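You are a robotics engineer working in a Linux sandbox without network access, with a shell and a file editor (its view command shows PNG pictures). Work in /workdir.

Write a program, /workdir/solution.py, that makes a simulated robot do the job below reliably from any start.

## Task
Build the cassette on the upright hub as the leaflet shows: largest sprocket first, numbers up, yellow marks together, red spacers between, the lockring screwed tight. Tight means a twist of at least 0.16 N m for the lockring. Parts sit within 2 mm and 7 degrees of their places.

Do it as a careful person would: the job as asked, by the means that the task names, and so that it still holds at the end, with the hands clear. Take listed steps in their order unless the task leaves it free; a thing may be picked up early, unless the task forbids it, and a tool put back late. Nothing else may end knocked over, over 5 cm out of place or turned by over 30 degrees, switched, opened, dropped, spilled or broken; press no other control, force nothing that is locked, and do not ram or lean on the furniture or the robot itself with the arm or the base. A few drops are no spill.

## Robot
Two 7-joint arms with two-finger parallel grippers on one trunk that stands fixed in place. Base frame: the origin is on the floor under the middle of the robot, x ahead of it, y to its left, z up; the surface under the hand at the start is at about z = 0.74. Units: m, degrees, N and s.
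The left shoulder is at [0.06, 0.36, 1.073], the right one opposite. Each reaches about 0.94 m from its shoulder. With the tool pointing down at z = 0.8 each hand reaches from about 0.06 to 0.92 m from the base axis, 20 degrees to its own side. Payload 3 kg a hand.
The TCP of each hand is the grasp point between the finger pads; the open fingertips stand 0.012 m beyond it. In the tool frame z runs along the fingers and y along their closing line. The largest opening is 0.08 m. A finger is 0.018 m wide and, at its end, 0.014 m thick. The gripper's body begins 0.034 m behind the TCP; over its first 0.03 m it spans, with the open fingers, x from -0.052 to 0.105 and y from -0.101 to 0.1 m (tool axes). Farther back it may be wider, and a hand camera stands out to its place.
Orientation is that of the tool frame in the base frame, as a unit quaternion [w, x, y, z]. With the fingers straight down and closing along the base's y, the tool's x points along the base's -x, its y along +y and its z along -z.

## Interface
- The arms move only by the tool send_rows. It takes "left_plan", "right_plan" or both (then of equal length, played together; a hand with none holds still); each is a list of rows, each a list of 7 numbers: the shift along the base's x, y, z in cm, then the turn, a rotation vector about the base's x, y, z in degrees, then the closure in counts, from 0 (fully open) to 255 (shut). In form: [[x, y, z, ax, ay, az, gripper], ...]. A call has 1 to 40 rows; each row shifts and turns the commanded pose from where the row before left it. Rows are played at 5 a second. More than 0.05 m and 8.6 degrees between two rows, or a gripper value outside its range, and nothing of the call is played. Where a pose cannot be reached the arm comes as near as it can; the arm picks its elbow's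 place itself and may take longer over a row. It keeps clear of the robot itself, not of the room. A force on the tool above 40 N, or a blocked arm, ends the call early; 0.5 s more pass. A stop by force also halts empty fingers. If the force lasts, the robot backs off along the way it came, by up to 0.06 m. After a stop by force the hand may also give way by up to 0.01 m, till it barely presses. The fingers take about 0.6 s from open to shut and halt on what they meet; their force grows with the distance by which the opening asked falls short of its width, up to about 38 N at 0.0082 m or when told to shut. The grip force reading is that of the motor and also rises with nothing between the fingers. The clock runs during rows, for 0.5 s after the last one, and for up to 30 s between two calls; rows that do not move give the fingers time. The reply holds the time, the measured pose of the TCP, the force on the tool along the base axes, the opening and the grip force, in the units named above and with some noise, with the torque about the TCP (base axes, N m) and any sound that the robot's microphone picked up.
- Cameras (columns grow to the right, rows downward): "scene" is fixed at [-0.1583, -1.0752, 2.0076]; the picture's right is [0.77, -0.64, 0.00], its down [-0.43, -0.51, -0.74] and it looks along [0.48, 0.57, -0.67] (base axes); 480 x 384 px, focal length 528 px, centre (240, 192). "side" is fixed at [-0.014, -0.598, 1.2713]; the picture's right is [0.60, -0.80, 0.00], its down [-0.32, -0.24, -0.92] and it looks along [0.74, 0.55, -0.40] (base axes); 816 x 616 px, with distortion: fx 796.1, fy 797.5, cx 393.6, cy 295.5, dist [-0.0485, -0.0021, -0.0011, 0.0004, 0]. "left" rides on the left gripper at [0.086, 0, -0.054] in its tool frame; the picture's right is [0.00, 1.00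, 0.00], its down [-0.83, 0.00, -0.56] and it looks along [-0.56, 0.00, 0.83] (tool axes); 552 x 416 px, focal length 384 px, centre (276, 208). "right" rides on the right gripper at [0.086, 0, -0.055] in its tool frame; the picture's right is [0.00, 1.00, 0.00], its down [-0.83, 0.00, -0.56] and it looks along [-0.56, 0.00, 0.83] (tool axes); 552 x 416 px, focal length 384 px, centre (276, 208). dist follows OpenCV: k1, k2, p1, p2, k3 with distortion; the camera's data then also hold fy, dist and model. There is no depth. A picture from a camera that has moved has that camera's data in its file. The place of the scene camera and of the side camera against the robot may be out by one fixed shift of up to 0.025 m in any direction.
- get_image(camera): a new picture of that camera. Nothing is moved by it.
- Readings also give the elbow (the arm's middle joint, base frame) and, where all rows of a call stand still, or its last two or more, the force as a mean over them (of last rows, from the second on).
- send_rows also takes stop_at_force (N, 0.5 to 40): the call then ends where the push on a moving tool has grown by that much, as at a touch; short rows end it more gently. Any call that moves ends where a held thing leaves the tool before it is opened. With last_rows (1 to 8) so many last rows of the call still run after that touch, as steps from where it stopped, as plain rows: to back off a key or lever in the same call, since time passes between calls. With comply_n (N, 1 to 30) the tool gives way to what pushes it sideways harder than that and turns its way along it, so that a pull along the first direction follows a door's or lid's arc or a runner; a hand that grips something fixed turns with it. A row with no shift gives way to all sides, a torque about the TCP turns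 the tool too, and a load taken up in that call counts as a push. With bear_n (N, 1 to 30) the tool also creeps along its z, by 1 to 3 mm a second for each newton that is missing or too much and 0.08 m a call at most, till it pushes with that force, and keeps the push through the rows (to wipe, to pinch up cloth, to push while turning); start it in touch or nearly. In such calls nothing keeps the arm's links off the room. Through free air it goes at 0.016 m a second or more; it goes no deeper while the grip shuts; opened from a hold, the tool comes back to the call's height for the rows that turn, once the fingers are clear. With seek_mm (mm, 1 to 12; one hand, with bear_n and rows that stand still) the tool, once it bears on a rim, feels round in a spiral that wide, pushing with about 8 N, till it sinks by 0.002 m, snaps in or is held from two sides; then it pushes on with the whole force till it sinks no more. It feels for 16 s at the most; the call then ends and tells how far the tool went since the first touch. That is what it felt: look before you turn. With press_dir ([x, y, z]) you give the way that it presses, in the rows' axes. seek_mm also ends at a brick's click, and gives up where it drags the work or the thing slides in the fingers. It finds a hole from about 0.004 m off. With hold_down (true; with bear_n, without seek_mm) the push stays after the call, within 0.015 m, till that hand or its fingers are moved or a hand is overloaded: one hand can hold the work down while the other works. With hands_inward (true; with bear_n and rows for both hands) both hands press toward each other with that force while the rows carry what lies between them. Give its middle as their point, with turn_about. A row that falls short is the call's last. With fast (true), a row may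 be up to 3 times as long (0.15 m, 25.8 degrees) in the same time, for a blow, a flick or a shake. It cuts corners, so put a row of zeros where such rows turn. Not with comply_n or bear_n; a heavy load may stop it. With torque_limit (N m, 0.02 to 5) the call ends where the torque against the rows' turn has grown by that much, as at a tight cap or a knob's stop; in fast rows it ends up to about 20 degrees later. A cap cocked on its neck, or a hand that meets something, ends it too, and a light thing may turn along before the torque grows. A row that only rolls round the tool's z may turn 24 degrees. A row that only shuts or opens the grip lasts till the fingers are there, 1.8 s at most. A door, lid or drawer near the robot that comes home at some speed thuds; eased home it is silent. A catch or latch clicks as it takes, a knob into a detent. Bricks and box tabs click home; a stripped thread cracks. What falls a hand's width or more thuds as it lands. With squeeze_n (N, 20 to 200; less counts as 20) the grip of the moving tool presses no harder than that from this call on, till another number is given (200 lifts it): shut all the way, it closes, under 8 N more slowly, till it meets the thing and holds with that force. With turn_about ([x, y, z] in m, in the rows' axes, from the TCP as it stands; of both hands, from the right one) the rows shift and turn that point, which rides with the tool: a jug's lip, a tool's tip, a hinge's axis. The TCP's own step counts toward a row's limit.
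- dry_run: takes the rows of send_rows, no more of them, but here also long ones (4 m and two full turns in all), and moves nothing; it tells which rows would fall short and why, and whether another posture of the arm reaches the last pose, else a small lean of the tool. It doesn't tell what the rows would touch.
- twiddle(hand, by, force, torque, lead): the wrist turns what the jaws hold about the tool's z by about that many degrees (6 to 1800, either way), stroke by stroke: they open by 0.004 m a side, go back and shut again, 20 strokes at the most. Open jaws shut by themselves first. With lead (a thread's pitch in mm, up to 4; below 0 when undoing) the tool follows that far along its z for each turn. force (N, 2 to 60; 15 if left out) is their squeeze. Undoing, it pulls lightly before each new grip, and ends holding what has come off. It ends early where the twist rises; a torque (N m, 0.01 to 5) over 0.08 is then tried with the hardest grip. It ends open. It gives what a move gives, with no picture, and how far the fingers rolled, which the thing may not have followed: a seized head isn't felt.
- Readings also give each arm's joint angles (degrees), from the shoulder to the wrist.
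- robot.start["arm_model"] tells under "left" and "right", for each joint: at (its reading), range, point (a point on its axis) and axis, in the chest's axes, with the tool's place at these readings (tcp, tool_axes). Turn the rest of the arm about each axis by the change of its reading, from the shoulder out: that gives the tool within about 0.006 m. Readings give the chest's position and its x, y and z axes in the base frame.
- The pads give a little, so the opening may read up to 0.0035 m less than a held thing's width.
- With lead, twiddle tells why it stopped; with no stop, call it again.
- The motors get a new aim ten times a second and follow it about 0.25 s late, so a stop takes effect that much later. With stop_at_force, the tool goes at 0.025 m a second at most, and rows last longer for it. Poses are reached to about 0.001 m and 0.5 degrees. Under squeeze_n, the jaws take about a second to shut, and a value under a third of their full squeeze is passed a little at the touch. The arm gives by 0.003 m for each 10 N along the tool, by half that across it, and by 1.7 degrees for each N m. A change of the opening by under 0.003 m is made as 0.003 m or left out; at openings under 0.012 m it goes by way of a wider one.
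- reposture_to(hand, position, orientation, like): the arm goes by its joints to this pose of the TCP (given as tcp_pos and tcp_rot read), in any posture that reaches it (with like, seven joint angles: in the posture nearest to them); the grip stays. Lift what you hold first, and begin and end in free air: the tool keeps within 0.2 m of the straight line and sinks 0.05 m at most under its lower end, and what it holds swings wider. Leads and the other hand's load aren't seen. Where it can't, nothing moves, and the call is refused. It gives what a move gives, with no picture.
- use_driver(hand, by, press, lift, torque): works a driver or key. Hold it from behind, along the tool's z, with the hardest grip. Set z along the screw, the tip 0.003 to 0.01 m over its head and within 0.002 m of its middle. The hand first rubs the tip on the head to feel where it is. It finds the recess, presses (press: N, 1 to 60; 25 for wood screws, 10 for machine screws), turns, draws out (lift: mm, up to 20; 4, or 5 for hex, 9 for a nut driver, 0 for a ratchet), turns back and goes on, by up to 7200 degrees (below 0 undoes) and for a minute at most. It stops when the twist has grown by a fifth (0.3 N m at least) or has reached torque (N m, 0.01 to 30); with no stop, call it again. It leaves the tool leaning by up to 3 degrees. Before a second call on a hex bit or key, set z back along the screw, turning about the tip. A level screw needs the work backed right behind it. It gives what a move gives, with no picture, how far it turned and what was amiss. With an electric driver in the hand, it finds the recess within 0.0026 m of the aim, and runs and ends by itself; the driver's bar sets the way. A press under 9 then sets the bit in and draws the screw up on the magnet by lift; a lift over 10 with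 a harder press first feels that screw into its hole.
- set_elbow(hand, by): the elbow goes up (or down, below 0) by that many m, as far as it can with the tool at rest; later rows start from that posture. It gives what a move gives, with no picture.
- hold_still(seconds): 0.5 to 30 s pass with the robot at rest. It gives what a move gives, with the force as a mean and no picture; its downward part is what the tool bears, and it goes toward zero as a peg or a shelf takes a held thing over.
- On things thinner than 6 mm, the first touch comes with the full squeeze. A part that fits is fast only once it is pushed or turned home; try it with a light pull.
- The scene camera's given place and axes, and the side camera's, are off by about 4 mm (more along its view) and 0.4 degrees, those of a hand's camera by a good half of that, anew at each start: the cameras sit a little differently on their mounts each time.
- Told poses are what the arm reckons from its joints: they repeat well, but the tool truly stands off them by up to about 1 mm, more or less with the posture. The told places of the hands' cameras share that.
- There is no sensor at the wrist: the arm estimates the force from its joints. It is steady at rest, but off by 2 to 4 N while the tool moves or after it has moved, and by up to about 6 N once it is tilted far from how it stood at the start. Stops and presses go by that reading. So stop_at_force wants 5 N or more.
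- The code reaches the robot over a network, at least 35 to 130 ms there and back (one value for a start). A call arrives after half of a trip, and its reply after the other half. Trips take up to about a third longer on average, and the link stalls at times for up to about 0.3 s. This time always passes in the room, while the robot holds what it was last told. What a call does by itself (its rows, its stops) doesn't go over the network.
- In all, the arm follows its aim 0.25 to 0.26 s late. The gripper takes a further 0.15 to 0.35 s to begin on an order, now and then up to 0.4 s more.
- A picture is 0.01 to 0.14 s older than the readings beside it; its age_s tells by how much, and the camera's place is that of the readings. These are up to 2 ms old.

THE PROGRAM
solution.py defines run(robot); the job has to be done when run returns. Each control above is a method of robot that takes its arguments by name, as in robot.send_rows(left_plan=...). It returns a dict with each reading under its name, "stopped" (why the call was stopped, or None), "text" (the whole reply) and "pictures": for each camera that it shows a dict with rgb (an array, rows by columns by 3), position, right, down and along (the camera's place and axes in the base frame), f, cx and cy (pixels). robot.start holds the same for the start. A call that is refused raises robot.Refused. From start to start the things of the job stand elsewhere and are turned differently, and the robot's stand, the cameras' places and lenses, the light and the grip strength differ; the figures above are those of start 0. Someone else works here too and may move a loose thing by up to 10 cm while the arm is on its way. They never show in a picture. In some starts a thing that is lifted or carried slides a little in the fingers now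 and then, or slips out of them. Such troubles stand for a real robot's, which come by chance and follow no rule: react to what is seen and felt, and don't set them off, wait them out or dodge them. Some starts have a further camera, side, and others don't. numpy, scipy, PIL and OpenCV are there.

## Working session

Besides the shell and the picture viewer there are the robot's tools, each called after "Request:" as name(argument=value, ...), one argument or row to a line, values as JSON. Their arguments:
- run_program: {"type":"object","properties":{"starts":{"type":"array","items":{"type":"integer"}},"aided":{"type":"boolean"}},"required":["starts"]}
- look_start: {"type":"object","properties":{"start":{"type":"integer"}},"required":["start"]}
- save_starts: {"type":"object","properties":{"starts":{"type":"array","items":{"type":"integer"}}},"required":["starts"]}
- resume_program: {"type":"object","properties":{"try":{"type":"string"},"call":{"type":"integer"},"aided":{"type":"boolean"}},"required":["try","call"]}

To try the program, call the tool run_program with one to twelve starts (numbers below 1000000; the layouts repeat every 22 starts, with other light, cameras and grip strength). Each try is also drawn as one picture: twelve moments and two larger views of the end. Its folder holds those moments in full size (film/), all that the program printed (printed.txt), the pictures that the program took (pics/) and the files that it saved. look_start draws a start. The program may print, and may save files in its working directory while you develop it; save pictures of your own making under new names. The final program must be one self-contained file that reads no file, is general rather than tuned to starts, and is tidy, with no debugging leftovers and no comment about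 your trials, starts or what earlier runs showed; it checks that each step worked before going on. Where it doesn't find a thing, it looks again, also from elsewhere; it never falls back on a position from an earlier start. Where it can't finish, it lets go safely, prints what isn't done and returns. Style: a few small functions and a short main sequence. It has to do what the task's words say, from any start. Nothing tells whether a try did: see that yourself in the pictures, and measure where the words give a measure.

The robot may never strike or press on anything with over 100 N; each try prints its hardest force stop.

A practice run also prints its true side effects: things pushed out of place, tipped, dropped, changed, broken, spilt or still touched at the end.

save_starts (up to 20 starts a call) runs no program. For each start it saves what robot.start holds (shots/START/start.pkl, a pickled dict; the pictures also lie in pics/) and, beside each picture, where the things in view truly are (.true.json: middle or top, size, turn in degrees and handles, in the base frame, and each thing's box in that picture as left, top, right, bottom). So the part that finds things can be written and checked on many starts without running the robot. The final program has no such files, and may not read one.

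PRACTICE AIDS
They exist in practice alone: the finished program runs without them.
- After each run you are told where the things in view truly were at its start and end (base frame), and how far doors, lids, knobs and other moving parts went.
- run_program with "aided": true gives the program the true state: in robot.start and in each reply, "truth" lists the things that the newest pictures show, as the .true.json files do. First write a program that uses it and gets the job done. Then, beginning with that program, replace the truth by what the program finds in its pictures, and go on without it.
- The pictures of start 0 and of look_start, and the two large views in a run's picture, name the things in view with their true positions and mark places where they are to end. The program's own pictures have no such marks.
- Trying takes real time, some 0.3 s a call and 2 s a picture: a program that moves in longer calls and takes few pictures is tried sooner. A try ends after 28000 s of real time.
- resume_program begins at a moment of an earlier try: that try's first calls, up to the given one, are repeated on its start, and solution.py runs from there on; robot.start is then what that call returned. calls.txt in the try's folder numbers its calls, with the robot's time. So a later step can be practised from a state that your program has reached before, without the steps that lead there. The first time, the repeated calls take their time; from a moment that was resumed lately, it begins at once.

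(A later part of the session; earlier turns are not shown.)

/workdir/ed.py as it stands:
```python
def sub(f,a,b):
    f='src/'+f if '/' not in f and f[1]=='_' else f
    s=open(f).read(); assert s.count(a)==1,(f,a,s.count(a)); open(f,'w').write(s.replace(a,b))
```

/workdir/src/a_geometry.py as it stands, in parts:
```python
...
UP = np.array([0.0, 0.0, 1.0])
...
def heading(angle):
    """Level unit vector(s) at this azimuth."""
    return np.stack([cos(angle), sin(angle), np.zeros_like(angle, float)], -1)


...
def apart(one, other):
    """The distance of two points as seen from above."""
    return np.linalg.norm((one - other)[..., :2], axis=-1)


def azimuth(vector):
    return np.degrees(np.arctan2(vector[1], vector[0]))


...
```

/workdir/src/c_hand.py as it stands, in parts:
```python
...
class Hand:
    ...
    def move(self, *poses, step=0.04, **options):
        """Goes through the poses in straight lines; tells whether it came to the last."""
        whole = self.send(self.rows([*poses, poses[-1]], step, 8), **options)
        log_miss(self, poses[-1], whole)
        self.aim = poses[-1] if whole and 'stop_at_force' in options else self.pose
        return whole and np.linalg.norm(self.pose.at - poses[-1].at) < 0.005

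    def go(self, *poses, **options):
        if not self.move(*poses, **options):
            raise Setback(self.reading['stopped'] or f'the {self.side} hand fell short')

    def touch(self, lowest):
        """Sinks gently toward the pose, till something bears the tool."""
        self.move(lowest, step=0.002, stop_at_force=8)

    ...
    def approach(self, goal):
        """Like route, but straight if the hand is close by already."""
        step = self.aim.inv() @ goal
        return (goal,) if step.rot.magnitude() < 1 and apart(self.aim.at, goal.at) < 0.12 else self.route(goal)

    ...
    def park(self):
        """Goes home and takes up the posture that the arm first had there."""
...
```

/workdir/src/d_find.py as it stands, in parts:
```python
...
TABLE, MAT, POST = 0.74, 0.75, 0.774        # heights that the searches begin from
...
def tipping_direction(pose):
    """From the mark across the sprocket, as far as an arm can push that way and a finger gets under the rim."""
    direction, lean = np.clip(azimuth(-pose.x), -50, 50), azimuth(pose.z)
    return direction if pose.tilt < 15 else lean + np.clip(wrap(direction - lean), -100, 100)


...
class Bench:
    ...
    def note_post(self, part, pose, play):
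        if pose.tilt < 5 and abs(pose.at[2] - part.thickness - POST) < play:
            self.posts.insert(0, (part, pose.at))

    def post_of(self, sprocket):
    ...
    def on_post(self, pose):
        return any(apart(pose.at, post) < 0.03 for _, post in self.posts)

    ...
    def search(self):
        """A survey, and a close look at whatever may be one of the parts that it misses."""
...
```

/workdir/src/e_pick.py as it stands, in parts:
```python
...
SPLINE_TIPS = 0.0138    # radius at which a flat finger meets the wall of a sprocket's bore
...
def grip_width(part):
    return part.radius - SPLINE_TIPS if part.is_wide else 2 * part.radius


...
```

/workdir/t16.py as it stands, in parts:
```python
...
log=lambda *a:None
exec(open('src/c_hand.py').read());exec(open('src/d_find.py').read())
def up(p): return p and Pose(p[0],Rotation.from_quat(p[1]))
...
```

```bash
cd /workdir; cat src/e_pick.py
```

```text
# ---------------------------------------------------------------- taking parts

PINCH_DEPTH = 0.014
POST_WIDTH = 0.0388     # with a smaller opening the jaws bear on a spacer's post too


def tip_over(hand, sprocket, pose):
    """Pushes the marked side up and over with one finger, till the far side rests on the mat."""
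    ahead, opening = heading(tipping_direction(pose)), 0.055
    rim = pose.at - pose.z * sprocket.thickness - (ahead - pose.z * (ahead @ pose.z)) * sprocket.radius
    touch = hand.lean_out(Pose(rim, hand.edgewise(azimuth(ahead), 72)) @ Pose([0, hand.outward * opening / 2, -0.001]), rim)
    if not touch:
        raise Setback(f'{sprocket.name} is out of reach')
    hand.opening = opening
    above = touch - ahead * 0.004 + UP * 0.04
    hand.go(*hand.approach(above))
    hand.go(touch - ahead * 0.004, step=0.01)
    for forward, up in (0.001, 0), (0.003, 0.006), (0.008, 0.01), (0.012, 0.012), (0.004, 0.02):
        hand.move(touch + ahead * forward + UP * up, step=0.002)
    hand.go(touch + ahead * 0.004 + UP * 0.06)


def swing_up(hand, sprocket, pose):
    """How the fingers follow a leaning sprocket's high rim as it swings up on its foot into line with them.

    Gives the tool's poses, the opening that the first needs, and the sprocket's pose in the hand at the last.
    """
    ahead = heading(azimuth(pose.z))
    uphill = sin(pose.tilt) * UP - cos(pose.tilt) * ahead
    foot, hinge = pose.at - pose.z * sprocket.thickness - uphill * sprocket.radius, np.cross(UP, ahead)
    angles, path = np.linspace(PINCH_PITCH - pose.tilt, 0, 5), []
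    gaps = (PINCH_DEPTH * sin(angles) + sprocket.thickness) / cos(angles)
    for angle, gap in zip(angles[0] - angles, gaps):
        rim = Pose(foot + turn(hinge, angle).apply(2 * sprocket.radius * uphill), hand.edgewise(azimuth(ahead), PINCH_PITCH))
        path.append(rim @ Pose([0, hand.outward * gap / 2, PINCH_DEPTH - FINGERTIP]))
    return path, gaps[0] + 0.008, path[-1].inv() @ pose.turned(hinge, angles[0], foot)


def pinch(hand, sprocket, pose):
    """Takes a leaning sprocket by its faces; gives its pose in the hand."""
    path, hand.opening, hold = swing_up(hand, sprocket, pose)
    above = path[0] - path[0].z * 0.05
    hand.go(*hand.approach(above), path[0] - path[0].z * 0.02)
    hand.move(path[0], step=0.004)
    hand.grip(0, squeeze_n=20)
    hand.way_back = path[::-1]
    hand.move(*path[1:], step=0.003)
    hand.go(path[-1] + UP * 0.03, step=0.01, squeeze_n=200)
    log('  width', hand.width)
    if not 0.0005 < hand.width < 0.004:
        raise Setback(f'{sprocket.name} did not come with the hand')
    return hold


def level(pose):
    return Pose(pose.at, turn(UP, azimuth(pose.x)))


def grips(part, lean):
    """The sides, counted from the part's x, from which it lies well in the jaws, and the depth of the fingertips."""
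    if isinstance(part, Sprocket):
        return np.r_[126:247:20, -54:67:20], 0.0035
    return np.arange(0, 360, 45), 0.0047 + 0.00015 * lean


def plan_grip(hand, part, pose, most_lean):
    """A grip across the part, leaning as little as it can, that suits both its place and the hub."""
    away, mark = azimuth(hand.hub.at - hand.shoulder), azimuth(hand.hub.x)
    for lean in range(0, most_lean + 1, 3):
        sides, depth = grips(part, lean)
        for side in sorted(sides, key=lambda side: abs(wrap(side + mark - away - 20 * hand.outward))):
            slant = lean * np.sign(cos(side + mark - away))
            grip = Pose(-UP * part.thickness / 2, downward(side, slant)) @ Pose(UP * (depth - part.thickness / 2 - FINGERTIP))
            pick, place = level(pose) @ grip, hand.hub @ grip
            if hand.can_roll(pick) and hand.clears_hub(pick) and hand.reaches(*hand.route(pick), *hand.route(place - UP * 0.03, pick)):
                log('grip', part.name, 'side', round(wrap(side + mark)), 'lean', slant)
                return grip
    return None


def straddle(hand, goal, width):
    """Lowers the open jaws round a part; with little room, one finger first finds its side."""
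    if hand.opening - width > 0.004:
        hand.go(goal + UP * 0.008, step=0.02)
    else:
        finger = goal.place([0, hand.opening / 2, FINGERTIP])
        aslant = goal.turned(goal.x, 5, finger)
        hand.go(aslant + goal.y * 0.002 + UP * 0.008, step=0.02)
        hand.touch(aslant + goal.y * 0.002)
        hand.move(hand.pose - goal.y * 0.0032, step=0.001)
        goal -= goal.y * 0.0012
    hand.touch(goal)
    log('  miss', (hand.pose.at - goal.at) * 1000)


def take_across(hand, part, pose, grip):
    """Picks a part up by its rim, turning a little each time that the jaws meet its post; gives its pose in the hand."""
    wide = hand.opening = min(2 * part.radius + 0.016, WIDE_OPEN)
    hand.go(*hand.route(level(pose) @ grip + UP * 0.05))
    pose, quality = measure(hand.look(), part, [pose], reach=0.02, play=0.0003 if part is LOCKRING else 0.003)
    log('take', part.name, pose, quality)
    if quality < 0.55 or pose.tilt > 8:
        raise Setback(f'{part.name} is not where it was')
    for twist in (0, 22, -11, 11) if part is SPACER else (0,):
        pose = level(pose).turned(UP, twist)
        straddle(hand, pose @ grip, 2 * part.radius)
        hold = hand.pose.inv() @ pose
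        hand.shut()
        log('  gripped', hand.width)
        if hand.width > max(POST_WIDTH, 2 * part.radius - 0.005):
            hand.lift(UP * 0.03)
            return hold - [0, hold.at[1], 0]
        hand.grip(wide)
    raise Setback(f'{part.name} is not between the fingers')


# ---------------------------------------------------------------- parts that have fallen

PEG_TOP, POST_RADIUS = 0.78, 0.019
SPLINE_TIPS = 0.0138    # radius at which a flat finger meets the wall of a sprocket's bore


def obstacles(bench):
    """Points on the posts and on the loose parts."""
    posts = [[*at[:2], PEG_TOP] + circle(radius) for _, at in bench.posts for radius in (0.008, POST_RADIUS)]
    return np.vstack(posts + [pose.place(circle(part.radius)) for part, pose in bench.loose])


def grip_width(part):
    return part.radius - SPLINE_TIPS if part.is_wide else 2 * part.radius


def fallen_grips(part, pose):
    """Tool poses that close along a level diameter: across the part or, if it is wide, on one wall."""
    offset, lines = (SPLINE_TIPS + part.radius) / 2 * part.is_wide, azimuth(pose.z) + np.arange(0, 360, 22.5)
    for line in lines[np.abs(heading(lines) @ pose.z) * grip_width(part) < 0.003]:
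        middle = pose.at - pose.z * part.thickness / 2 + heading(line) * offset
        for side in line - 90, line + 90:
            for lean in range(-40, 41, 8):
                low_corner = np.sign(lean) * max(0, 0.009 - part.thickness / 2 / max(sin(abs(lean)), 1e-3))
                tool = Pose(middle - UP * 0.0035, downward(side, lean)) @ Pose([low_corner, 0, -FINGERTIP])
                if -tool.z @ pose.z > cos(45 if part.is_wide else 60):
                    yield tool


def take_fallen(bench, hand, part, pose, goal):
    """Picks a part up however it lies, by a free grip that suits the goal too; gives its pose in the hand."""
    width = grip_width(part)
    hand.opening, points = min(width + (0.007 if part.is_wide else 0.012), WIDE_OPEN), obstacles(bench)

    def drawback(tool):
        hits = 5 * in_fingers(tool, points, hand.opening).sum() + in_body(tool, points, 0).sum()
        there = goal @ pose.inv() @ tool
        stretch = 200 * apart(there.at, hand.shoulder) + 15 * (not hand.can_roll(there))
        tried = 20 * sum((tool.inv() @ other).rot.magnitude() < 0.5 and apart(tool.at, other.at) < 0.03 for other in bench.tried)
        return hits + stretch + tried - 40 * (-tool.z @ (UP + pose.z * part.is_wide))

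    for tool in sorted(fallen_grips(part, pose), key=drawback):
        way_in = *hand.route(tool + tool.z * (0.15 / tool.z[2])), tool - tool.z * 0.015
        if hand.can_roll(tool) and hand.clears_hub(tool) and hand.reaches(*way_in, tool):
            log('fallen grip', tool, 'hits', in_fingers(tool, points, hand.opening).sum(), in_body(tool, points, 0).sum())
            bench.tried.append(tool)
            hand.go(*way_in[:-1])
            hand.go(way_in[-1], step=0.01, stop_at_force=15)
            straddle(hand, tool, width)
            hold = hand.pose.inv() @ pose
            hand.shut()
            log('  gripped', hand.width, width)
            if abs(hand.width - width) > 0.009 or not part.is_wide and hand.width < POST_WIDTH:
                hand.release(width + 0.012, 0.15)
                raise Setback(f'{part.name} is not between the fingers')
            hand.lift(-tool.z * 0.06)
            hand.go(hand.aim + heading(azimuth(pose.at - hand.hub.at)) * max(0, 0.1 + part.radius - apart((hand.aim @ hold).at, hand.hub.at)))
            return hold
    raise Setback(f'{part.name} is out of reach')


def set_down(hand, tool, girth):
    """Lowers what is held till it is borne, and lets it go."""
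    hand.carry(tool + UP * 0.02, girth)
    hand.touch(tool - UP * 0.006)
    log('  set down', (hand.pose.at - tool.at) * 1000)
    hand.release(hand.width + 0.012, 0.05)


def bare_place(bench, part):
    """The roomiest place for the part on the table in front of the hub, where both hands reach it."""
    x, y, _ = bench.nearest.hub.at
    places = np.array([[x - ahead, y + aside, TABLE + part.thickness]
                       for ahead in ((0.155,) if part.is_wide else (0.125, 0.155)) for aside in np.linspace(-0.06, 0.06, 7)])
    return max(places, key=lambda at: apart(at, obstacles(bench)).min())


def lay_flat(bench, hand, part, pose):
    """Moves a fallen narrow part to the bare table; gives its new pose."""
    place = bare_place(bench, part)
    hold = take_fallen(bench, hand, part, pose, pose)
    tool = Pose(place, downward(180 * hand.outward, 0))
    set_down(hand, tool - tool.rot.apply(hold.at) + UP * part.radius * sin((tool @ hold).tilt), part.radius)
    return Pose(place, level(tool @ hold).rot)


def return_to_post(bench, hand, sprocket, pose):
    """Sets a fallen wide sprocket on its post, so far off centre that it tips away from its mark; gives its new pose."""
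    post = bench.post_of(sprocket)
    goal = Pose([post[0], post[1], PEG_TOP + sprocket.thickness], turn(UP, 180))
    hold = take_fallen(bench, hand, sprocket, pose, goal)
    for twist in sorted(range(-180, 180, 30), key=abs):
        place = goal.turned(UP, twist) + heading(np.clip(twist, -30, 30)) * 0.006
        tool = hand.lean_out(place @ hold.inv(), place.at)
        if tool:
            log('  to post, twist', twist, tool)
            set_down(hand, tool, 1.7 * sprocket.radius)
            return place
    raise Setback(f'the post of {sprocket.name} is out of reach')


def lay_down(bench, hand, sprocket, hold, face_up):
    """Lays a pinched sprocket on the bare table, its numbers up; gives its new pose."""
    place, fingers = bare_place(bench, sprocket), hand.edgewise(0, PINCH_PITCH)
    middle = place + sprocket.radius * (heading(0) - fingers.apply(UP))
    tool = Pose(middle - fingers.apply(hold.at), fingers)
    hand.go(*hand.route(tool + UP * 0.06))
    if not face_up:
        hand.go(tool.turned(tool.z, -90 * hand.outward) + UP * 0.06)
        tool = tool.turned(tool.z, 180)
    hand.go(tool + UP * 0.06, tool + UP * 0.02, step=0.02)
    hand.touch(tool - UP * 0.001)
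    hand.release(0.03, 0.05)
    return Pose(place, level(tool @ hold).rot)


def can_pinch(bench, hand, sprocket, pose):
    """Whether the sprocket leans so that the hand gets at its high rim."""
    (tool, *rest), opening, _ = swing_up(hand, sprocket, pose)
    free = bench.on_post(pose) or not in_fingers(tool, obstacles(bench), opening - 0.004).any()
    return pose.tilt > 15 and abs(azimuth(pose.z)) < 85 and free and hand.can_roll(tool) and hand.clears_hub(tool) and hand.reaches(*hand.route(tool), *rest)


def take_wide(bench, hand, sprocket, pose):
    """Picks up a sprocket that is too wide for the jaws by its faces, at its mark; gives its pose in the hand."""
    for _ in range(12):
        pose, face_up = inspect(hand, sprocket, pose)
        bench.note_post(sprocket, pose, 0.0035)
        if can_pinch(bench, hand, sprocket, pose):
            hold = pinch(hand, sprocket, pose)
            log('  mark off', azimuth(hold.inv().at), face_up)
            if face_up and abs(azimuth(hold.inv().at)) < 20:
                return hold
            pose = lay_down(bench, hand, sprocket, hold, face_up)
        elif bench.on_post(pose):
            tip_over(hand, sprocket, pose)
        else:
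            pose = return_to_post(bench, hand, sprocket, pose)
    raise Setback(f'{sprocket.name} cannot be taken by its mark')


def take_narrow(bench, hand, part, pose):
    """Picks a part up across its diameter; gives the hand that has it, and its pose in that hand."""
    for _ in range(4):
        if not is_raised(pose) and part is not LOCKRING:
            pose, face_up = inspect(hand, part, pose)
            if not face_up:
                raise Setback(f'{part.name} lies upside down')
        taker, most_lean = (hand, 21) if is_raised(pose) else (bench.nearest, 3)
        if not isinstance(part, Sprocket):
            pose = pose.turned(pose.z, 45 * round(wrap(azimuth(hand.hub.x) - azimuth(pose.x)) / 45))
        grip = plan_grip(taker, part, pose, most_lean) if pose.tilt < 7 else None
        if grip:
            if taker is not hand:
                hand.park()
            return taker, take_across(taker, part, pose, grip)
        pose = lay_flat(bench, hand, part, pose)
    raise Setback(f'{part.name} does not come to lie flat')
```

```bash
cd /workdir; cat src/f_fit.py src/g_main.py src/z_dev.py; cat mk.py x5.py x9.py l2.sh
```

```text
# ---------------------------------------------------------------- building the stack

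FINGER_THICKNESS = 0.014
WRIST_OVER = [45, 48, -12, 100, -135, 60, 70]       # joint angles with the wrist above a level tool


def seat_height(stack):
    """The height of the top of these parts on the hub, from the axle's end."""
    return sum(part.thickness for part in stack) - FIRST_SEAT


def hub_in(view, eyes):
    """The hub's pose as this picture has it."""
    end, quality = measure(view, AXLE, [eyes.hub], reach=0.003, play=0.0002, lean=0.01)
    return Pose(end.at, eyes.hub.rot) if quality > 0.6 else eyes.hub


def sight(eyes, hand, part, hold):
    """Measures the held part and the axle in one picture: the part's pose in the hand, the hub's pose, the quality."""
    view, expected = eyes.look(), hand.pose @ hold
    pose, quality = follow(view, part, [expected.turned(hand.pose.y, angle) for angle in (0, -7, 7)], 0.015)
    hub = hub_in(view, eyes)
    log('  sight rel', (pose.at - hub.at) * 1000, 'yaw', round(wrap(azimuth(pose.x) - azimuth(eyes.hub.x)), 1), 'tilt', round(pose.tilt, 1), round(azimuth(pose.z)), round(quality, 2), 'moved', (expected.inv() @ pose).at * 1000)
    return hand.pose.inv() @ pose, hub, quality


def centre(eyes, hand, part, hold, height):
    """Brings the held part level over the hub, mark to groove, its top at this height."""
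    for _ in range(4):
        hold, hub, quality = sight(eyes, hand, part, hold)
        if quality < 0.35 or hand.width < 0.0005:
            raise Setback(f'{part.name} is not in the hand')
        error = (hub + UP * height).inv() @ hand.pose @ hold
        if np.hypot(*error.at[:2]) < 0.0006 and abs(error.at[2]) < 0.002 and error.rot.magnitude() < 0.025:
            break
        hand.go((hub + UP * height) @ hold.inv(), step=0.004)
    return hold, hub


def thread_on(eyes, hand, part, hold, release):
    """Lowers the held part onto the splines till its top is at the height `release`."""
    on_rim = part.thickness - AXLE_RISE
    through = max(on_rim - 0.003, release + 0.0008)
    for attempt in range(7):
        hold, hub = centre(eyes, hand, part, hold, on_rim + 0.002)
        hand.move((hub + UP * (through - 0.002)) @ hold.inv(), step=0.002, stop_at_force=10)
        reached, quality = hub.inv() @ hand.pose @ hold, 1
        if attempt and reached.at[2] > through:
            hand.seek(3)
            seen, hub, quality = sight(eyes, hand, part, hold)
            reached = hub.inv() @ hand.pose @ seen
        log('  reached', reached, 'release', release)
        if reached.at[2] < through and reached.tilt < 5 and quality > 0.35:
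            hand.move(hand.pose - UP * (reached.at[2] - release), step=0.004, stop_at_force=10)
            return
        hand.move(hand.pose + UP * (on_rim + 0.004 - reached.at[2]), (hub + UP * (on_rim + 0.004)) @ hold.inv(), step=0.004)
    raise Setback(f'{part.name} does not go onto the splines')


def watch_hub(eyes, distance):
    view = eyes.look_at(eyes.hub.at, distance, eyes.stances((0, 10), (0, 16), (30, 10), (60, -5), (0, 25)))
    if not view:
        raise Setback('the hub cannot be watched')
    return view


def put_on_by_faces(bench, hand, sprocket, hold):
    """Threads a pinched sprocket on under the other hand's camera, and draws the fingers out sideways."""
    eyes = bench.other(hand)
    goal = (eyes.hub + UP * 0.012) @ hold.inv()
    beside, low = hand.beside_hub(hand.edgewise(0, PINCH_PITCH)), PEG_TOP + 2 * sprocket.radius * sin(PINCH_PITCH) + 0.02
    hand.go(at_least(hand.aim, low), Pose([*beside.at[:2], low], beside.rot), beside, step=0.02)
    hand.reposture(hand.beside_hub(hand.edgewise(0, 0)), WRIST_OVER)
    hand.go(goal + UP * 0.02, goal)
    watch_hub(eyes, 0.2)
    room = FINGER_THICKNESS + 0.004 - SPACER.thickness if bench.stack else 0.001
    thread_on(eyes, hand, sprocket, hold, seat_height(bench.stack + [sprocket]) + room)
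    hand.release(0.006, 0.06)
    eyes.park()


def put_on_across(bench, hand, part, hold):
    """Threads a part on under the hand's own camera and lets it go just over its seat."""
    hand.carry((hand.hub + UP * (part.thickness + 0.004)) @ hold.inv(), part.radius)
    grip = hold.inv()
    corner = FINGERTIP * -grip.z[2] + 0.009 * abs(grip.x[2]) - grip.at[2]
    below = part.thickness + SPACER.thickness * (part is not SPACER)
    thread_on(hand, hand, part, hold, seat_height(bench.stack + [part]) + max(0, corner - below + 0.0005))
    hand.release(2 * part.radius + 0.008, 0)
    hand.move(hand.aim + UP * 0.05, step=0.01)


def on_hub(hand, part, seat):
    """Looks for the part on the hub: its pose as seen from its seat, and the quality of the fit."""
    view = watch_hub(hand, 0.16)
    seat = hub_in(view, hand) + UP * seat
    rises = np.arange(0, hand.hub.at[2] - seat.at[2] + 0.006, 0.004)
    planes = [seat] + [seat.turned(heading(side), tilt) for tilt in (10, 20) for side in range(0, 360, 450 // tilt)]
    pose, quality = follow(view, part, [plane + UP * rise for rise in rises for plane in planes], 0.004)
    log('SEAT', part.name, (pose.at - seat.at) * 1000, 'yaw', round(wrap(azimuth(pose.x) - azimuth(seat.x)), 1), 'tilt', round(pose.tilt, 1), round(azimuth(pose.z)), round(quality, 2))
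    return seat.inv() @ pose, quality


def press(hand, direction, height, opening):
    """Straddles the hub along this azimuth and presses down; gives the tool's pose as it bears."""
    side = (hand.outward * (direction + 90) + 10) % 180 - 10
    over = Pose(hand.hub.at + UP * FINGERTIP, hand.stances((side, 0))[0])
    hand.opening = opening
    hand.go(*hand.route(over + UP * 0.025))
    hand.go(over + UP * 0.015)
    hand.touch(over + UP * (height - 0.007))
    bearing = over + UP * (hand.pose.at[2] - over.at[2])
    log('  pressed', (bearing.at[2] - over.at[2] - height) * 1000)
    hand.release(opening + 0.006, 0.05)
    return bearing


def settle(bench, part):
    """Sees that the part lies on its seat, and presses it home if it hangs on the splines."""
    hand, seat = bench.nearest, seat_height(bench.stack + [part])
    for attempt in range(4):
        error, quality = on_hub(hand, part, seat)
        if quality > 0.45 and -0.004 < error.at[2] < 0.0015 and (part is SPACER or error.tilt < 4 and abs(azimuth(error.x)) < 5):
            return hand.park()
        press(hand, azimuth(hand.hub.x) + azimuth(error.z) + 20 * attempt, seat, 2 * SPLINE_RADIUS + 0.003)
    raise Setback(f'{part.name} does not lie on its seat')


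def choose(bench, part):
    """A loose part of this kind: one that has fallen first, else one on the side that is farther from the hub."""
    poses = [pose for kind, pose in bench.loose if kind is part]
    if not poses:
        raise Setback(f'{part.name} was not found')
    pose = min(poses, key=lambda pose: (is_raised(pose), bench.hand_at(pose) is bench.nearest))
    log('=====', part.name, pose)
    bench.loose.remove((part, pose))
    bench.in_work = True
    return pose


def is_on_hub(bench, part, seat):
    """Whether an earlier attempt has left the part on the hub."""
    if not bench.in_work:
        return False
    _, quality = on_hub(bench.nearest, part, seat)
    bench.nearest.park()
    return quality > 0.6


def fit(bench, part):
    """Puts a sprocket or a spacer on the stack."""
    if not is_on_hub(bench, part, seat_height(bench.stack + [part])):
        pose = choose(bench, part)
        if part.is_wide:
            hand = bench.hand_at(Pose(bench.post_of(part)))
            put_on_by_faces(bench, hand, part, take_wide(bench, hand, part, pose))
        else:
            hand, hold = take_narrow(bench, bench.hand_at(pose), part, pose)
            put_on_across(bench, hand, part, hold)
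        hand.park()
    settle(bench, part)
    bench.stack.append(bench.to_fit.pop(0))
    bench.in_work = False


# ---------------------------------------------------------------- the lockring

TIGHT = 0.25        # N m
THREAD_PITCH = 0.001


def press_stack(bench):
    """Presses the stack together; gives the tool's pose with the fingertips on the last sprocket."""
    hand = bench.nearest
    floor = press(hand, 30 * hand.outward, seat_height(bench.stack), 0.042)
    hand.park()
    return floor


def set_lockring(bench):
    """Stands the lockring on the hub's thread."""
    hand, seat = bench.nearest, seat_height(bench.stack + [LOCKRING])
    if is_on_hub(bench, LOCKRING_ON_STEEL, seat):
        return
    hand, hold = take_narrow(bench, hand, LOCKRING, choose(bench, LOCKRING))
    hand.carry((hand.hub + UP * 0.018) @ hold.inv(), LOCKRING.radius)
    hand.go((hand.hub + UP * 0.014) @ hold.inv())
    hand.touch(hand.hub @ hold.inv())
    log('ring', hand.hub.inv() @ hand.pose @ hold)
    if (hand.pose @ hold).at[2] > hand.hub.at[2] + 0.0088:
        hand.seek(4)
    hand.release(0.05, 0.05)
    if not is_on_hub(bench, LOCKRING_ON_STEEL, seat):
        raise Setback('the lockring is not on the hub')


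def tighten(bench, floor):
    """Screws the lockring down turn by turn, the fingertips always just clear of the last sprocket."""
    hand, seat = bench.nearest, seat_height(bench.stack + [LOCKRING])
    rise = on_hub(hand, LOCKRING_ON_STEEL, seat)[0].at[2]
    hand.opening = 0.05
    hand.go(*hand.route(floor + UP * 0.03))
    for turns in range(10):
        height = max(0.0024, rise - turns * THREAD_PITCH)
        hand.grip(0.048)
        hand.go(floor + UP * height, step=0.005)
        stop = hand.twiddle(by=360, force=20, torque=TIGHT, lead=1000 * THREAD_PITCH if height > 0.0032 else 0.05)
        log('TW', height, (hand.pose.at - floor.at) * 1000, stop)
        if stop:
            break
    hand.release(0.05, 0.05)
    error, quality = on_hub(hand, LOCKRING_ON_STEEL, seat)
    if 'torque asked' not in stop or quality < 0.5 or error.at[2] > 0.0015:
        raise Setback('the lockring is not tight')
    hand.park()


# ---------------------------------------------------------------- the job

def persist(bench, step, *arguments):
    """Does a step; after a setback it clears the hands away, looks round and tries again."""
    for _ in range(4):
        try:
            return step(bench, *arguments)
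        except Setback as setback:
            log('SETBACK', setback); [hand.look() for hand in bench.hands]
            print(f'Trying again: {setback}')
            bench.clear_away()
            bench.search()
    return step(bench, *arguments)


def run(robot):
    bench = Bench(robot)
    try:
        persist(bench, Bench.prepare)
        for part in ORDER:
            persist(bench, fit, part)
        floor = persist(bench, press_stack)
        persist(bench, set_lockring)
        persist(bench, tighten, floor)
    except Setback as setback:
        missing = [part.name for part in bench.to_fit] + ['tight lockring']
        print(f'Stopped: {setback}. Not done: {", ".join(missing)}.')
        with suppress(Setback):
            bench.clear_away()
import pickle,base64
np.set_printoptions(suppress=True,linewidth=170,precision=2)
shots={};TRUTH=[None];NCALL=[0];LOG=open('log.txt','w')
def sp(p): return f"{(p.at*1000).round(2)} yaw {azimuth(p.x):.1f} tilt {p.tilt:.1f}@{azimuth(p.z):.0f}"
def log(*a): print(*[sp(x) if isinstance(x,Pose) else round(float(x),4) if isinstance(x,float) else x for x in a],file=LOG,flush=True)
def look(self):
    r=self.robot.get_image(camera=self.side);pic=r['pictures'][self.side];TRUTH[0]=r.get('truth')
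    shots[len(shots)]=dict(pic,rgb=None,jpg=cv2.imencode('.png',pic['rgb'])[1],mount=self.mount.copy(),side=self.side,hub=pk(self.hub),tool=pk(self.pose));LOG.write(f'[{len(shots)-1}]')
    return View(pic,self.mount,self.hub)
Hand.look=look
def log_call(self,o):
    l=self.reading;k=self.side;t=l['text']
    odd=l['stopped'] or ('short' in t and t[max(0,t.index('short')-40):][:80].replace('\n',' '))
    if 'sound' in t.lower(): log('   SOUND',t[t.lower().index('sound'):][:100].replace('\n',' '))
    if odd or VERBOSE or 'seek_mm' in o: log(f"   {k} t={l['clock']} {(self.pose.at*1000).round(1)} F{l[k+'_wrist_force']} w{self.width} {'SEEK' if 'seek_mm' in o else ''} {l.get(f'the {k} tool went since the first touch','')} {(odd or '').split('; the commanded pose')[0].replace('the force on the tool changed by as much as was asked','FORCE')}")
def log_miss(self,goal,whole):
    miss=goal.inv()@self.pose
    if whole and (np.linalg.norm(miss.at)>.002 or miss.rot.magnitude()>.025): log('   MISS',self.side,(self.pose.at-goal.at)*1000,np.degrees(miss.rot.magnitude()),self.pose.at*1000)
VERBOSE=False
def save(): pickle.dump(shots,open('shots.pkl','wb'))
PARTS={p.name:p for p in SPROCKETS+[SPACER,LOCKRING]}
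def pk(p): return p and (p.at,p.rot.as_quat())
def up(p): return p and Pose(p[0],Rotation.from_quat(p[1]))
def dump(b,name):
    log('STATE',name,'clock',max(h.reading['clock'] for h in b.hands))
    pickle.dump(dict(hands=[(h.mount,pk(h.hub),h.home_joints,h.opening) for h in b.hands],loose=[(k.name,pk(p)) for k,p in b.loose],stack=[k.name for k in b.stack]),open(f'state_{name}.pkl','wb'))
def restore(b,s):
    s=pickle.loads(base64.b64decode(s))
    for h,(m,hub,j,o) in zip(b.hands,s['hands']): h.mount,h.hub,h.home_joints,h.opening=m,up(hub),j,o
    b.loose=[(PARTS[k],up(p)) for k,p in s['loose']];b.stack=[PARTS[k] for k in s['stack']]
import sys,glob,base64,re
s=''.join(open(f).read() for f in sorted(glob.glob('src/[a-y]_*.py')))+open('src/z_dev.py').read()+open(sys.argv[1]).read()
st=None
if len(sys.argv)>2:
    d=glob.glob(f'runs/{sys.argv[2]}*')[0];st=base64.b64encode(open(f'{d}/state_{sys.argv[3]}.pkl','rb').read())
    t=re.search(rf'STATE {sys.argv[3]} clock (\S+)',open(d+'/log.txt').read())[1];print(d,'clock',t)
    L=open(d+'/calls.txt').read().splitlines();print(*[l[:100] for l in L if t in l[:40]][:3],sep='\n')
open('solution.py','w').write(s+f'\nSTATE={st!r}\n');compile(s,'s','exec')

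job=run
def run(robot):
    try: job(robot);log('END')
    finally: save()

import random
DROP={'rows':None}
send0=Hand.send
def send(self,rows,**o):
    n=DROP['rows']
    if n is None or not self.way_back or 'stop_at_force' in o or 'bear_n' in o or (len(self.way_back)>1 and not DROP['armed']):
        if n is not None and self.way_back and o.get('squeeze_n')==200: DROP['armed']=True
        return send0(self,rows,**o)
    if n>=len(rows):
        DROP['rows']-=len(rows);return send0(self,rows,**o)
    DROP['rows']=None;c=255*(1-min(self.width+.014,.08)/.08)
    rows=rows[:n]+[r[:6]+[c] for r in (rows[n:]+[[0]*7]*3)[:3]]
    send0(self,rows,**o);self.aim=self.pose;log('DROP',self.side,self.pose);self.opening=0
    send0(self,self.rows([self.aim]*7,1,8));self.reading=dict(self.reading,stopped='dropped');return False
Hand.send=send
def run(robot):
    random.seed(int(robot.start['left_tcp_pos'][0]*1e4)+SEED)
    b=Bench(robot)
    try:
        persist(b,Bench.prepare)
        for k,part in enumerate(ORDER):
            if k not in WHICH:
                b.to_fit.append(b.to_fit.pop(0));continue
            DROP.update(rows=random.randint(2,LAST[part.is_wide]),armed=False)
            try: persist(b,fit,part)
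            except Setback as e:
                log('GAVE UP',part.name,e);b.clear_away();b.to_fit.pop(0);b.in_work=False
        log('END')
    finally: save()
def persist(bench, step, *arguments):
    for _ in range(3):
        try:
            return step(bench, *arguments)
        except Setback as setback:
            log('SETBACK', setback); [hand.look() for hand in bench.hands]
            bench.clear_away()
            bench.search()
    return step(bench, *arguments)
SEED=2;WHICH=(0,2,4,6,8);LAST={True:16,False:26}
sh lg.sh $1 ${2:-150} | grep -v "None\|SEAT.* 0.0[0-9]*$" | sed -E 's/(\[[0-9]+\]){6,}/[..]/; s/\[.lockring \[[^]]*\][^]]*\]$//; s/([0-9]{2,})\.[0-9]*/\1/g; s/ +/ /g; s/ \]/]/; s/\[ /[/' | awk '{k=$0; sub(/^(\[[0-9]+\])+/,"",k); k=substr(k,1,14); if (k!=p) print; p=k}'
```

```bash
cd /workdir; grep -il "left the\|leaves\|slip" runs/*/log.txt | head -20; grep -h "slip\|left the\|no longer" runs/*/log.txt | cut -c1-220 | head -20; cat kin.py | head -50; ls runs | tail -30 | tr '\n' ' '
```

```text
runs/019_start0/log.txt
runs/024_start4/log.txt
runs/028_start3/log.txt
runs/029_start11/log.txt
runs/030_start14/log.txt
runs/030_start15/log.txt
runs/030_start20/log.txt
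runs/036_start0/log.txt
runs/036_start1/log.txt
runs/038_start3/log.txt
runs/038_start4/log.txt
runs/040_start6/log.txt
runs/041_start7/log.txt
   right t=570.5 [727.8 -16.6 930.2] F[1.9, -5.9, -1.4] w0.0   stopped in row 7 (right hand): the held thing left the tool
   left t=68.8 [601.  145.  785.7] F[-0.7, -1.1, 1.0] w0.0393   stopped in row 5 (left hand): the held thing left the tool
   left t=79.7 [600.8 145.  787. ] F[-1.3, -0.6, 1.0] w0.0391   stopped in row 3 (left hand): the held thing left the tool
   left t=159.5 [604.2 220.2 783.8] F[-1.2, -0.3, 0.4] w0.0391   stopped in row 4 (left hand): the held thing left the tool
   left t=278.9 [608.5 295.2 783.6] F[-0.9, -3.4, -0.2] w0.0391   stopped in row 7 (left hand): the held thing left the tool
   left t=290.2 [608.3 295.  784.3] F[-0.4, -0.8, -0.4] w0.0389   stopped in row 4 (left hand): the held thing left the tool
   left t=338.8 [608.8 296.2 784.5] F[-1.1, -0.9, -0.7] w0.0389   stopped in row 3 (left hand): the held thing left the tool
   right t=956.4 [ 716.1 -247.2  801.2] F[-1.1, -2.3, -1.5] w0.0592   stopped in row 5 (right hand): the held thing left the tool
   right t=744.2 [ 722.1 -208.9 1014.7] F[0.2, 0.9, 0.6] w0.0   stopped in row 5 (right hand): the held thing left the tool
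SETBACK stopped in row 5 (right hand): the held thing left the tool; the commanded pose is now the measured one
   right t=332.4 [ 650.3 -250.3 1080. ] F[-1.5, -2.2, 0.8] w0.0   stopped in row 12 (right hand): the held thing left the tool
SETBACK stopped in row 12 (right hand): the held thing left the tool; the commanded pose is now the measured one
   left t=761.1 [697.6 286.2 794.1] F[0.5, 0.7, 0.8] w0.0   stopped in row 3 (left hand): the held thing left the tool
SETBACK stopped in row 3 (left hand): the held thing left the tool; the commanded pose is now the measured one
   right t=803.3 [768.2 -14.  916.7] F[-0.2, 0.6, -0.2] w0.0   stopped in row 14 (right hand): the held thing left the tool
SETBACK stopped in row 14 (right hand): the held thing left the tool; the commanded pose is now the measured one
   left t=1129.6 [617.7  46.3 851.1] F[-0.6, 0.3, 0.5] w0.0   stopped in row 14 (left hand): the held thing left the tool
SETBACK stopped in row 14 (left hand): the held thing left the tool; the commanded pose is now the measured one
   right t=576.6 [752.1  44.8 969.7] F[0.2, -0.9, 1.5] w0.0303   stopped in row 13 (right hand): the held thing left the tool
SETBACK stopped in row 13 (right hand): the held thing left the tool; the commanded pose is now the measured one
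from dev import *
exec(open('src/c_hand.py').read())
st=pickle.load(open('shots/0/start.pkl','rb'))
AM=st['arm_model'];CH=np.array([0,0,1.073])
def fk(side,q):
    m=AM[side];T=Pose(CH);pts=[]
    for a,p,ax,qq in zip(m['at'],m['point'],m['axis'],q):
        pts.append(T.place(p));T=T@Pose([0,0,0]).turned(np.array(ax)/np.linalg.norm(ax),qq-a,np.array(p))
    return T@Pose(m['tcp'],Rotation.from_matrix(np.array(m['tool_axes']).T)),np.array(pts)
def ik(side,goal,q0,fix=None):
    lo,hi=np.array(AM[side]['range']).T
    def f(q):
        T,_=fk(side,q);e=goal.inv()@T
        return np.r_[e.at*1000,e.rot.as_rotvec()*300,[] if fix is None else [(q[fix[0]]-fix[1])]]
    r=least_squares(f,np.clip(q0,lo+1,hi-1),bounds=(lo,hi));return r.x,np.abs(r.fun).max()
class R: start=st
L,Rt=Hand(R,'left'),Hand(R,'right')
if __name__=='__main__':
    for side,q in(('left',[86.1,95.7,-63.9,91.1,76.3,-27.6,-71.4]),('right',[88.1,99.0,-67.7,99.0,64.3,-25.6,-53.8])):
        T,p=fk(side,q);print(T.at.round(3),'elbow',p[3].round(3),'wrist',p[4].round(3))
    rng=np.random.default_rng(0)
    for h,y in((L,-.065),(L,.085),(Rt,-.085)):
      for A in(-20,-10,0,10,20):
        goal=Pose([.768,y,.89]-heading(A*h.outward)*.05,h.edgewise(A*h.outward,0));out=[]
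        for k in range(25):
            lo,hi=np.array(AM[h.side]['range']).T
            q,e=ik(h.side,goal,rng.uniform(lo,hi))
            if e<.05:
                T,p=fk(h.side,q);out.append((round(p[4][2],3),p[3].round(2).tolist(),q.round().tolist()))
        print(h.side,y,A,len(out))
        for o in sorted(out,reverse=True)[::4][:5]:print('   ',*o)
029_start8 029_start9 030_start11 030_start13 030_start14 030_start15 030_start16 030_start17 030_start18 030_start19 030_start20 030_start21 031_start0 032_start0 033_start0 034_start0 035_start0 035_start1 036_start0 036_start1 037_start2 037_start3 038_start3 038_start4 039_start3 039_start4 040_start5 040_start6 041_start7 041_start8 
```

```bash
cd /workdir; grep -H "SETBACK" runs/02[4-9]*/log.txt runs/030*/log.txt | sed -E 's/(\[[0-9]+\])+//; s/; the commanded.*//' | cut -c1-170; ls runs/030_start11; cat lg.sh
```

```text
runs/025_start0/log.txt:SETBACK spacer does not go onto the splines
runs/025_start3/log.txt:SETBACK spacer does not go onto the splines
runs/025_start5/log.txt:SETBACK the left hand was held up
runs/028_start3/log.txt:SETBACK the right hand was held up
runs/028_start6/log.txt:SETBACK the left hand was held up
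runs/029_start10/log.txt:SETBACK the right hand fell short
runs/029_start11/log.txt:SETBACK the right hand fell short
runs/029_start11/log.txt:SETBACK stopped in row 5 (right hand): the held thing left the tool
runs/029_start11/log.txt:SETBACK sprocket 20 was not found
runs/029_start11/log.txt:SETBACK sprocket 20 was not found
runs/029_start11/log.txt:SETBACK sprocket 20 was not found
runs/029_start6/log.txt:SETBACK the left hand fell short
runs/029_start9/log.txt:SETBACK spacer does not lie on its seat
runs/030_start14/log.txt:SETBACK stopped in row 12 (right hand): the held thing left the tool
runs/030_start14/log.txt:SETBACK the right hand fell short
runs/030_start14/log.txt:SETBACK sprocket 26 was not found
runs/030_start14/log.txt:SETBACK the right hand fell short
runs/030_start15/log.txt:SETBACK stopped in row 3 (left hand): the held thing left the tool
runs/030_start15/log.txt:SETBACK sprocket 18 did not come with the hand
runs/030_start15/log.txt:SETBACK sprocket 18 is not where it was
runs/030_start15/log.txt:SETBACK sprocket 18 did not come with the hand
runs/030_start16/log.txt:SETBACK sprocket 24 does not lie on its seat
runs/030_start16/log.txt:SETBACK sprocket 24 was not found
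runs/030_start16/log.txt:SETBACK sprocket 24 was not found
runs/030_start16/log.txt:SETBACK sprocket 24 was not found
runs/030_start18/log.txt:SETBACK the right hand fell short
runs/030_start20/log.txt:SETBACK stopped in row 14 (right hand): the held thing left the tool
runs/030_start20/log.txt:SETBACK spacer is out of reach
calls.txt
film
film.png
log.txt
pics
printed.txt
shots.pkl
solution.py
# compact log view
sed -n '/=====/,$p' runs/$1/log.txt | grep -v "sight rel\|MISS\|  miss \|  width\|groove\|FORCE" | sed -E 's/([1-9][0-9]*\.[0-9])[0-9]+/\1/g; s/ +/ /g; s/sprocket /S/g; s/\] yaw/]/; s/ tilt / t/' | cut -c1-${2:-170}
```

```bash
cd /workdir; cp -r src src_v5; cat ed.py; cat > e1.py <<'EOF'
from ed import sub
sub('d_find.py','''        if pose.tilt < 5 and abs(pose.at[2] - part.thickness - POST) < play:
            self.posts.insert(0, (part, pose.at))
''','''        """Remembers the post on which a part lies level, unless it is known as that of another."""
        others = [(kind, at) for kind, at in self.posts if kind is not part or apart(at, pose.at) > 0.03]
        if pose.tilt < 5 and abs(pose.at[2] - part.thickness - POST) < play and all(apart(at, pose.at) > 0.03 for _, at in others):
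            self.posts = [(part, pose.at)] + others
''')
sub('d_find.py','''any(apart(pose.at, post) < 0.03 for _, post in self.posts)''','''any(apart(pose.at, post) < (0.018 if pose.tilt < 8 else 0.03) for _, post in self.posts)''')
sub('d_find.py','''            hand.park()
        for part, pose in self.loose:
            self.note_post''','''            hand.park()
        self.search()
        for part, pose in self.loose:
            self.note_post''')
sub('e_pick.py','''heading(np.clip(twist, -30, 30)) * 0.006''','''heading(np.clip(twist, -30, 30)) * 0.009''')
sub('e_pick.py','''    offset, lines = (SPLINE_TIPS + part.radius) / 2 * part.is_wide, azimuth(pose.z) + np.arange(0, 360, 22.5)
    for line in lines[np.abs(heading(lines) @ pose.z) * grip_width(part) < 0.003]:
''','''    offset, lines = 0, heading(azimuth(pose.z) + np.arange(0, 360, 22.5))
    if part.is_wide:
        offset, lines = (SPLINE_TIPS + part.radius) / 2, pose.rot.apply(heading(90 + np.arange(part.teeth) * 360 / part.teeth))
    for line in azimuth(lines.T):
        if abs(heading(line) @ pose.z) * grip_width(part) > 0.004:
            continue
''')
sub('e_pick.py','''    ahead, opening = heading(tipping_direction(pose)), 0.055
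''','''    ahead, opening = heading(tipping_direction(pose)), 0.055 if pose.tilt < 8 else 0.075
''')
sub('e_pick.py','''    above = touch - ahead * 0.004 + UP * 0.04
    hand.go(*hand.approach(above))
    hand.go(touch - ahead * 0.004, step=0.01)
    for forward, up in (0.001, 0), (0.003, 0.006), (0.008, 0.01), (0.012, 0.012), (0.004, 0.02):
        hand.move(touch + ahead * forward + UP * up, step=0.002)
    hand.go(touch + ahead * 0.004 + UP * 0.06)
''','''    behind = touch - ahead * 0.004
    hand.go(*hand.approach(behind + UP * 0.04), behind + UP * 0.016)
    hand.touch(behind)
    behind = hand.aim
    for forward, up in (0.005, 0), (0.007, 0.006), (0.012, 0.01), (0.016, 0.012), (0.008, 0.02):
        hand.move(behind + ahead * forward + UP * up, step=0.002)
    hand.go(behind + ahead * 0.008 + UP * 0.06)
''')
EOF
python e1.py; python mk.py x5.py; cat smoke.py | head -40
```

```text
def sub(f,a,b):
    f='src/'+f if '/' not in f and f[1]=='_' else f
    s=open(f).read(); assert s.count(a)==1,(f,a,s.count(a)); open(f,'w').write(s.replace(a,b))
import pickle,glob,os,numpy as np
st=pickle.load(open('shots/0/start.pkl','rb'))
src=''.join(open(f).read() for f in sorted(glob.glob('src/[a-y]_*.py')));os.chdir('/tmp')
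exec(src+open('/workdir/src/z_dev.py').read());LOG=__import__('sys').stdout
class R:
    start=dict(st);Refused=KeyError;w=.0015
    def send_rows(s,left_plan=None,right_plan=None,**o):
        k='left' if left_plan else 'right';r=dict(s.start);q=Rotation.from_quat(np.roll(r[k+'_tcp_rot'],-1));p=np.array(r[k+'_tcp_pos'])
        for row in left_plan or right_plan:
            assert np.linalg.norm(row[:3])<=5 and np.linalg.norm(row[3:6])<=8.6 and 0<=row[6]<=255
            p=p+np.array(row[:3])/100;q=Rotation.from_rotvec(row[3:6],degrees=True)*q
        r.update({k+'_tcp_pos':p,k+'_tcp_rot':np.roll(q.as_quat(),1),k+'_gripper_width':max(s.w,.08*(1-row[6]/255)),'stopped':None,'text':''});s.start=r;return r
    def dry_run(s,**o): return {'text':''}
r=R();b=Bench(r)
for h in b.hands: h.hub=Pose([.768,0,.902],turn(UP,180))
S={s.teeth:s for s in SPROCKETS};h=b.hands[0]
b.posts=[(S[28],np.array([.84,.32,.776]))];b.loose=[(LOCKRING,Pose([.62,0,.749]))]
for p in Pose([.78,.2,.752],turn(UP,50)),Pose([.77,.08,.742],turn(UP,-100)),Pose([.78,.2,.765],turn(heading(30),25)):
    r.w=.045;log(return_to_post(b,h,S[28],p))
    r.w=.041;log(lay_flat(b,h,SPACER,p));r.w=.078;log(lay_flat(b,h,S[18],p))
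r.w=.0015
for up_ in True,False:
    hold=pinch(h,S[28],Pose([.847,.32,.775],turn(heading(90),24)*turn(UP,130)));log(azimuth(hold.inv().at));log(lean_on_post(b,h,S[28],hold,up_),h.pose@hold)
tip_over(h,S[28],Pose([.847,.32,.775],turn(UP,130)))
log(can_pinch(b,h,S[28],Pose([.865,.32,.77],turn(heading(90),24))),can_pinch(b,h,S[28],Pose([.885,.32,.76],turn(heading(90),24))))
go0=h.go;h.go=lambda *p,**o:(print([tuple((q.at*100).round().astype(int).tolist()) for q in p]),go0(*p,**o))
for at,side,lean in(([.62,.4,.81],0,0),([.62,.13,.81],135,-15),([.70,.15,.81],180,0),([.62,0.,.78],0,0)):
    go0(Pose(at,downward(side,lean)));h.carry(Pose([.768,0,.915],downward(side,lean)),.02)
```

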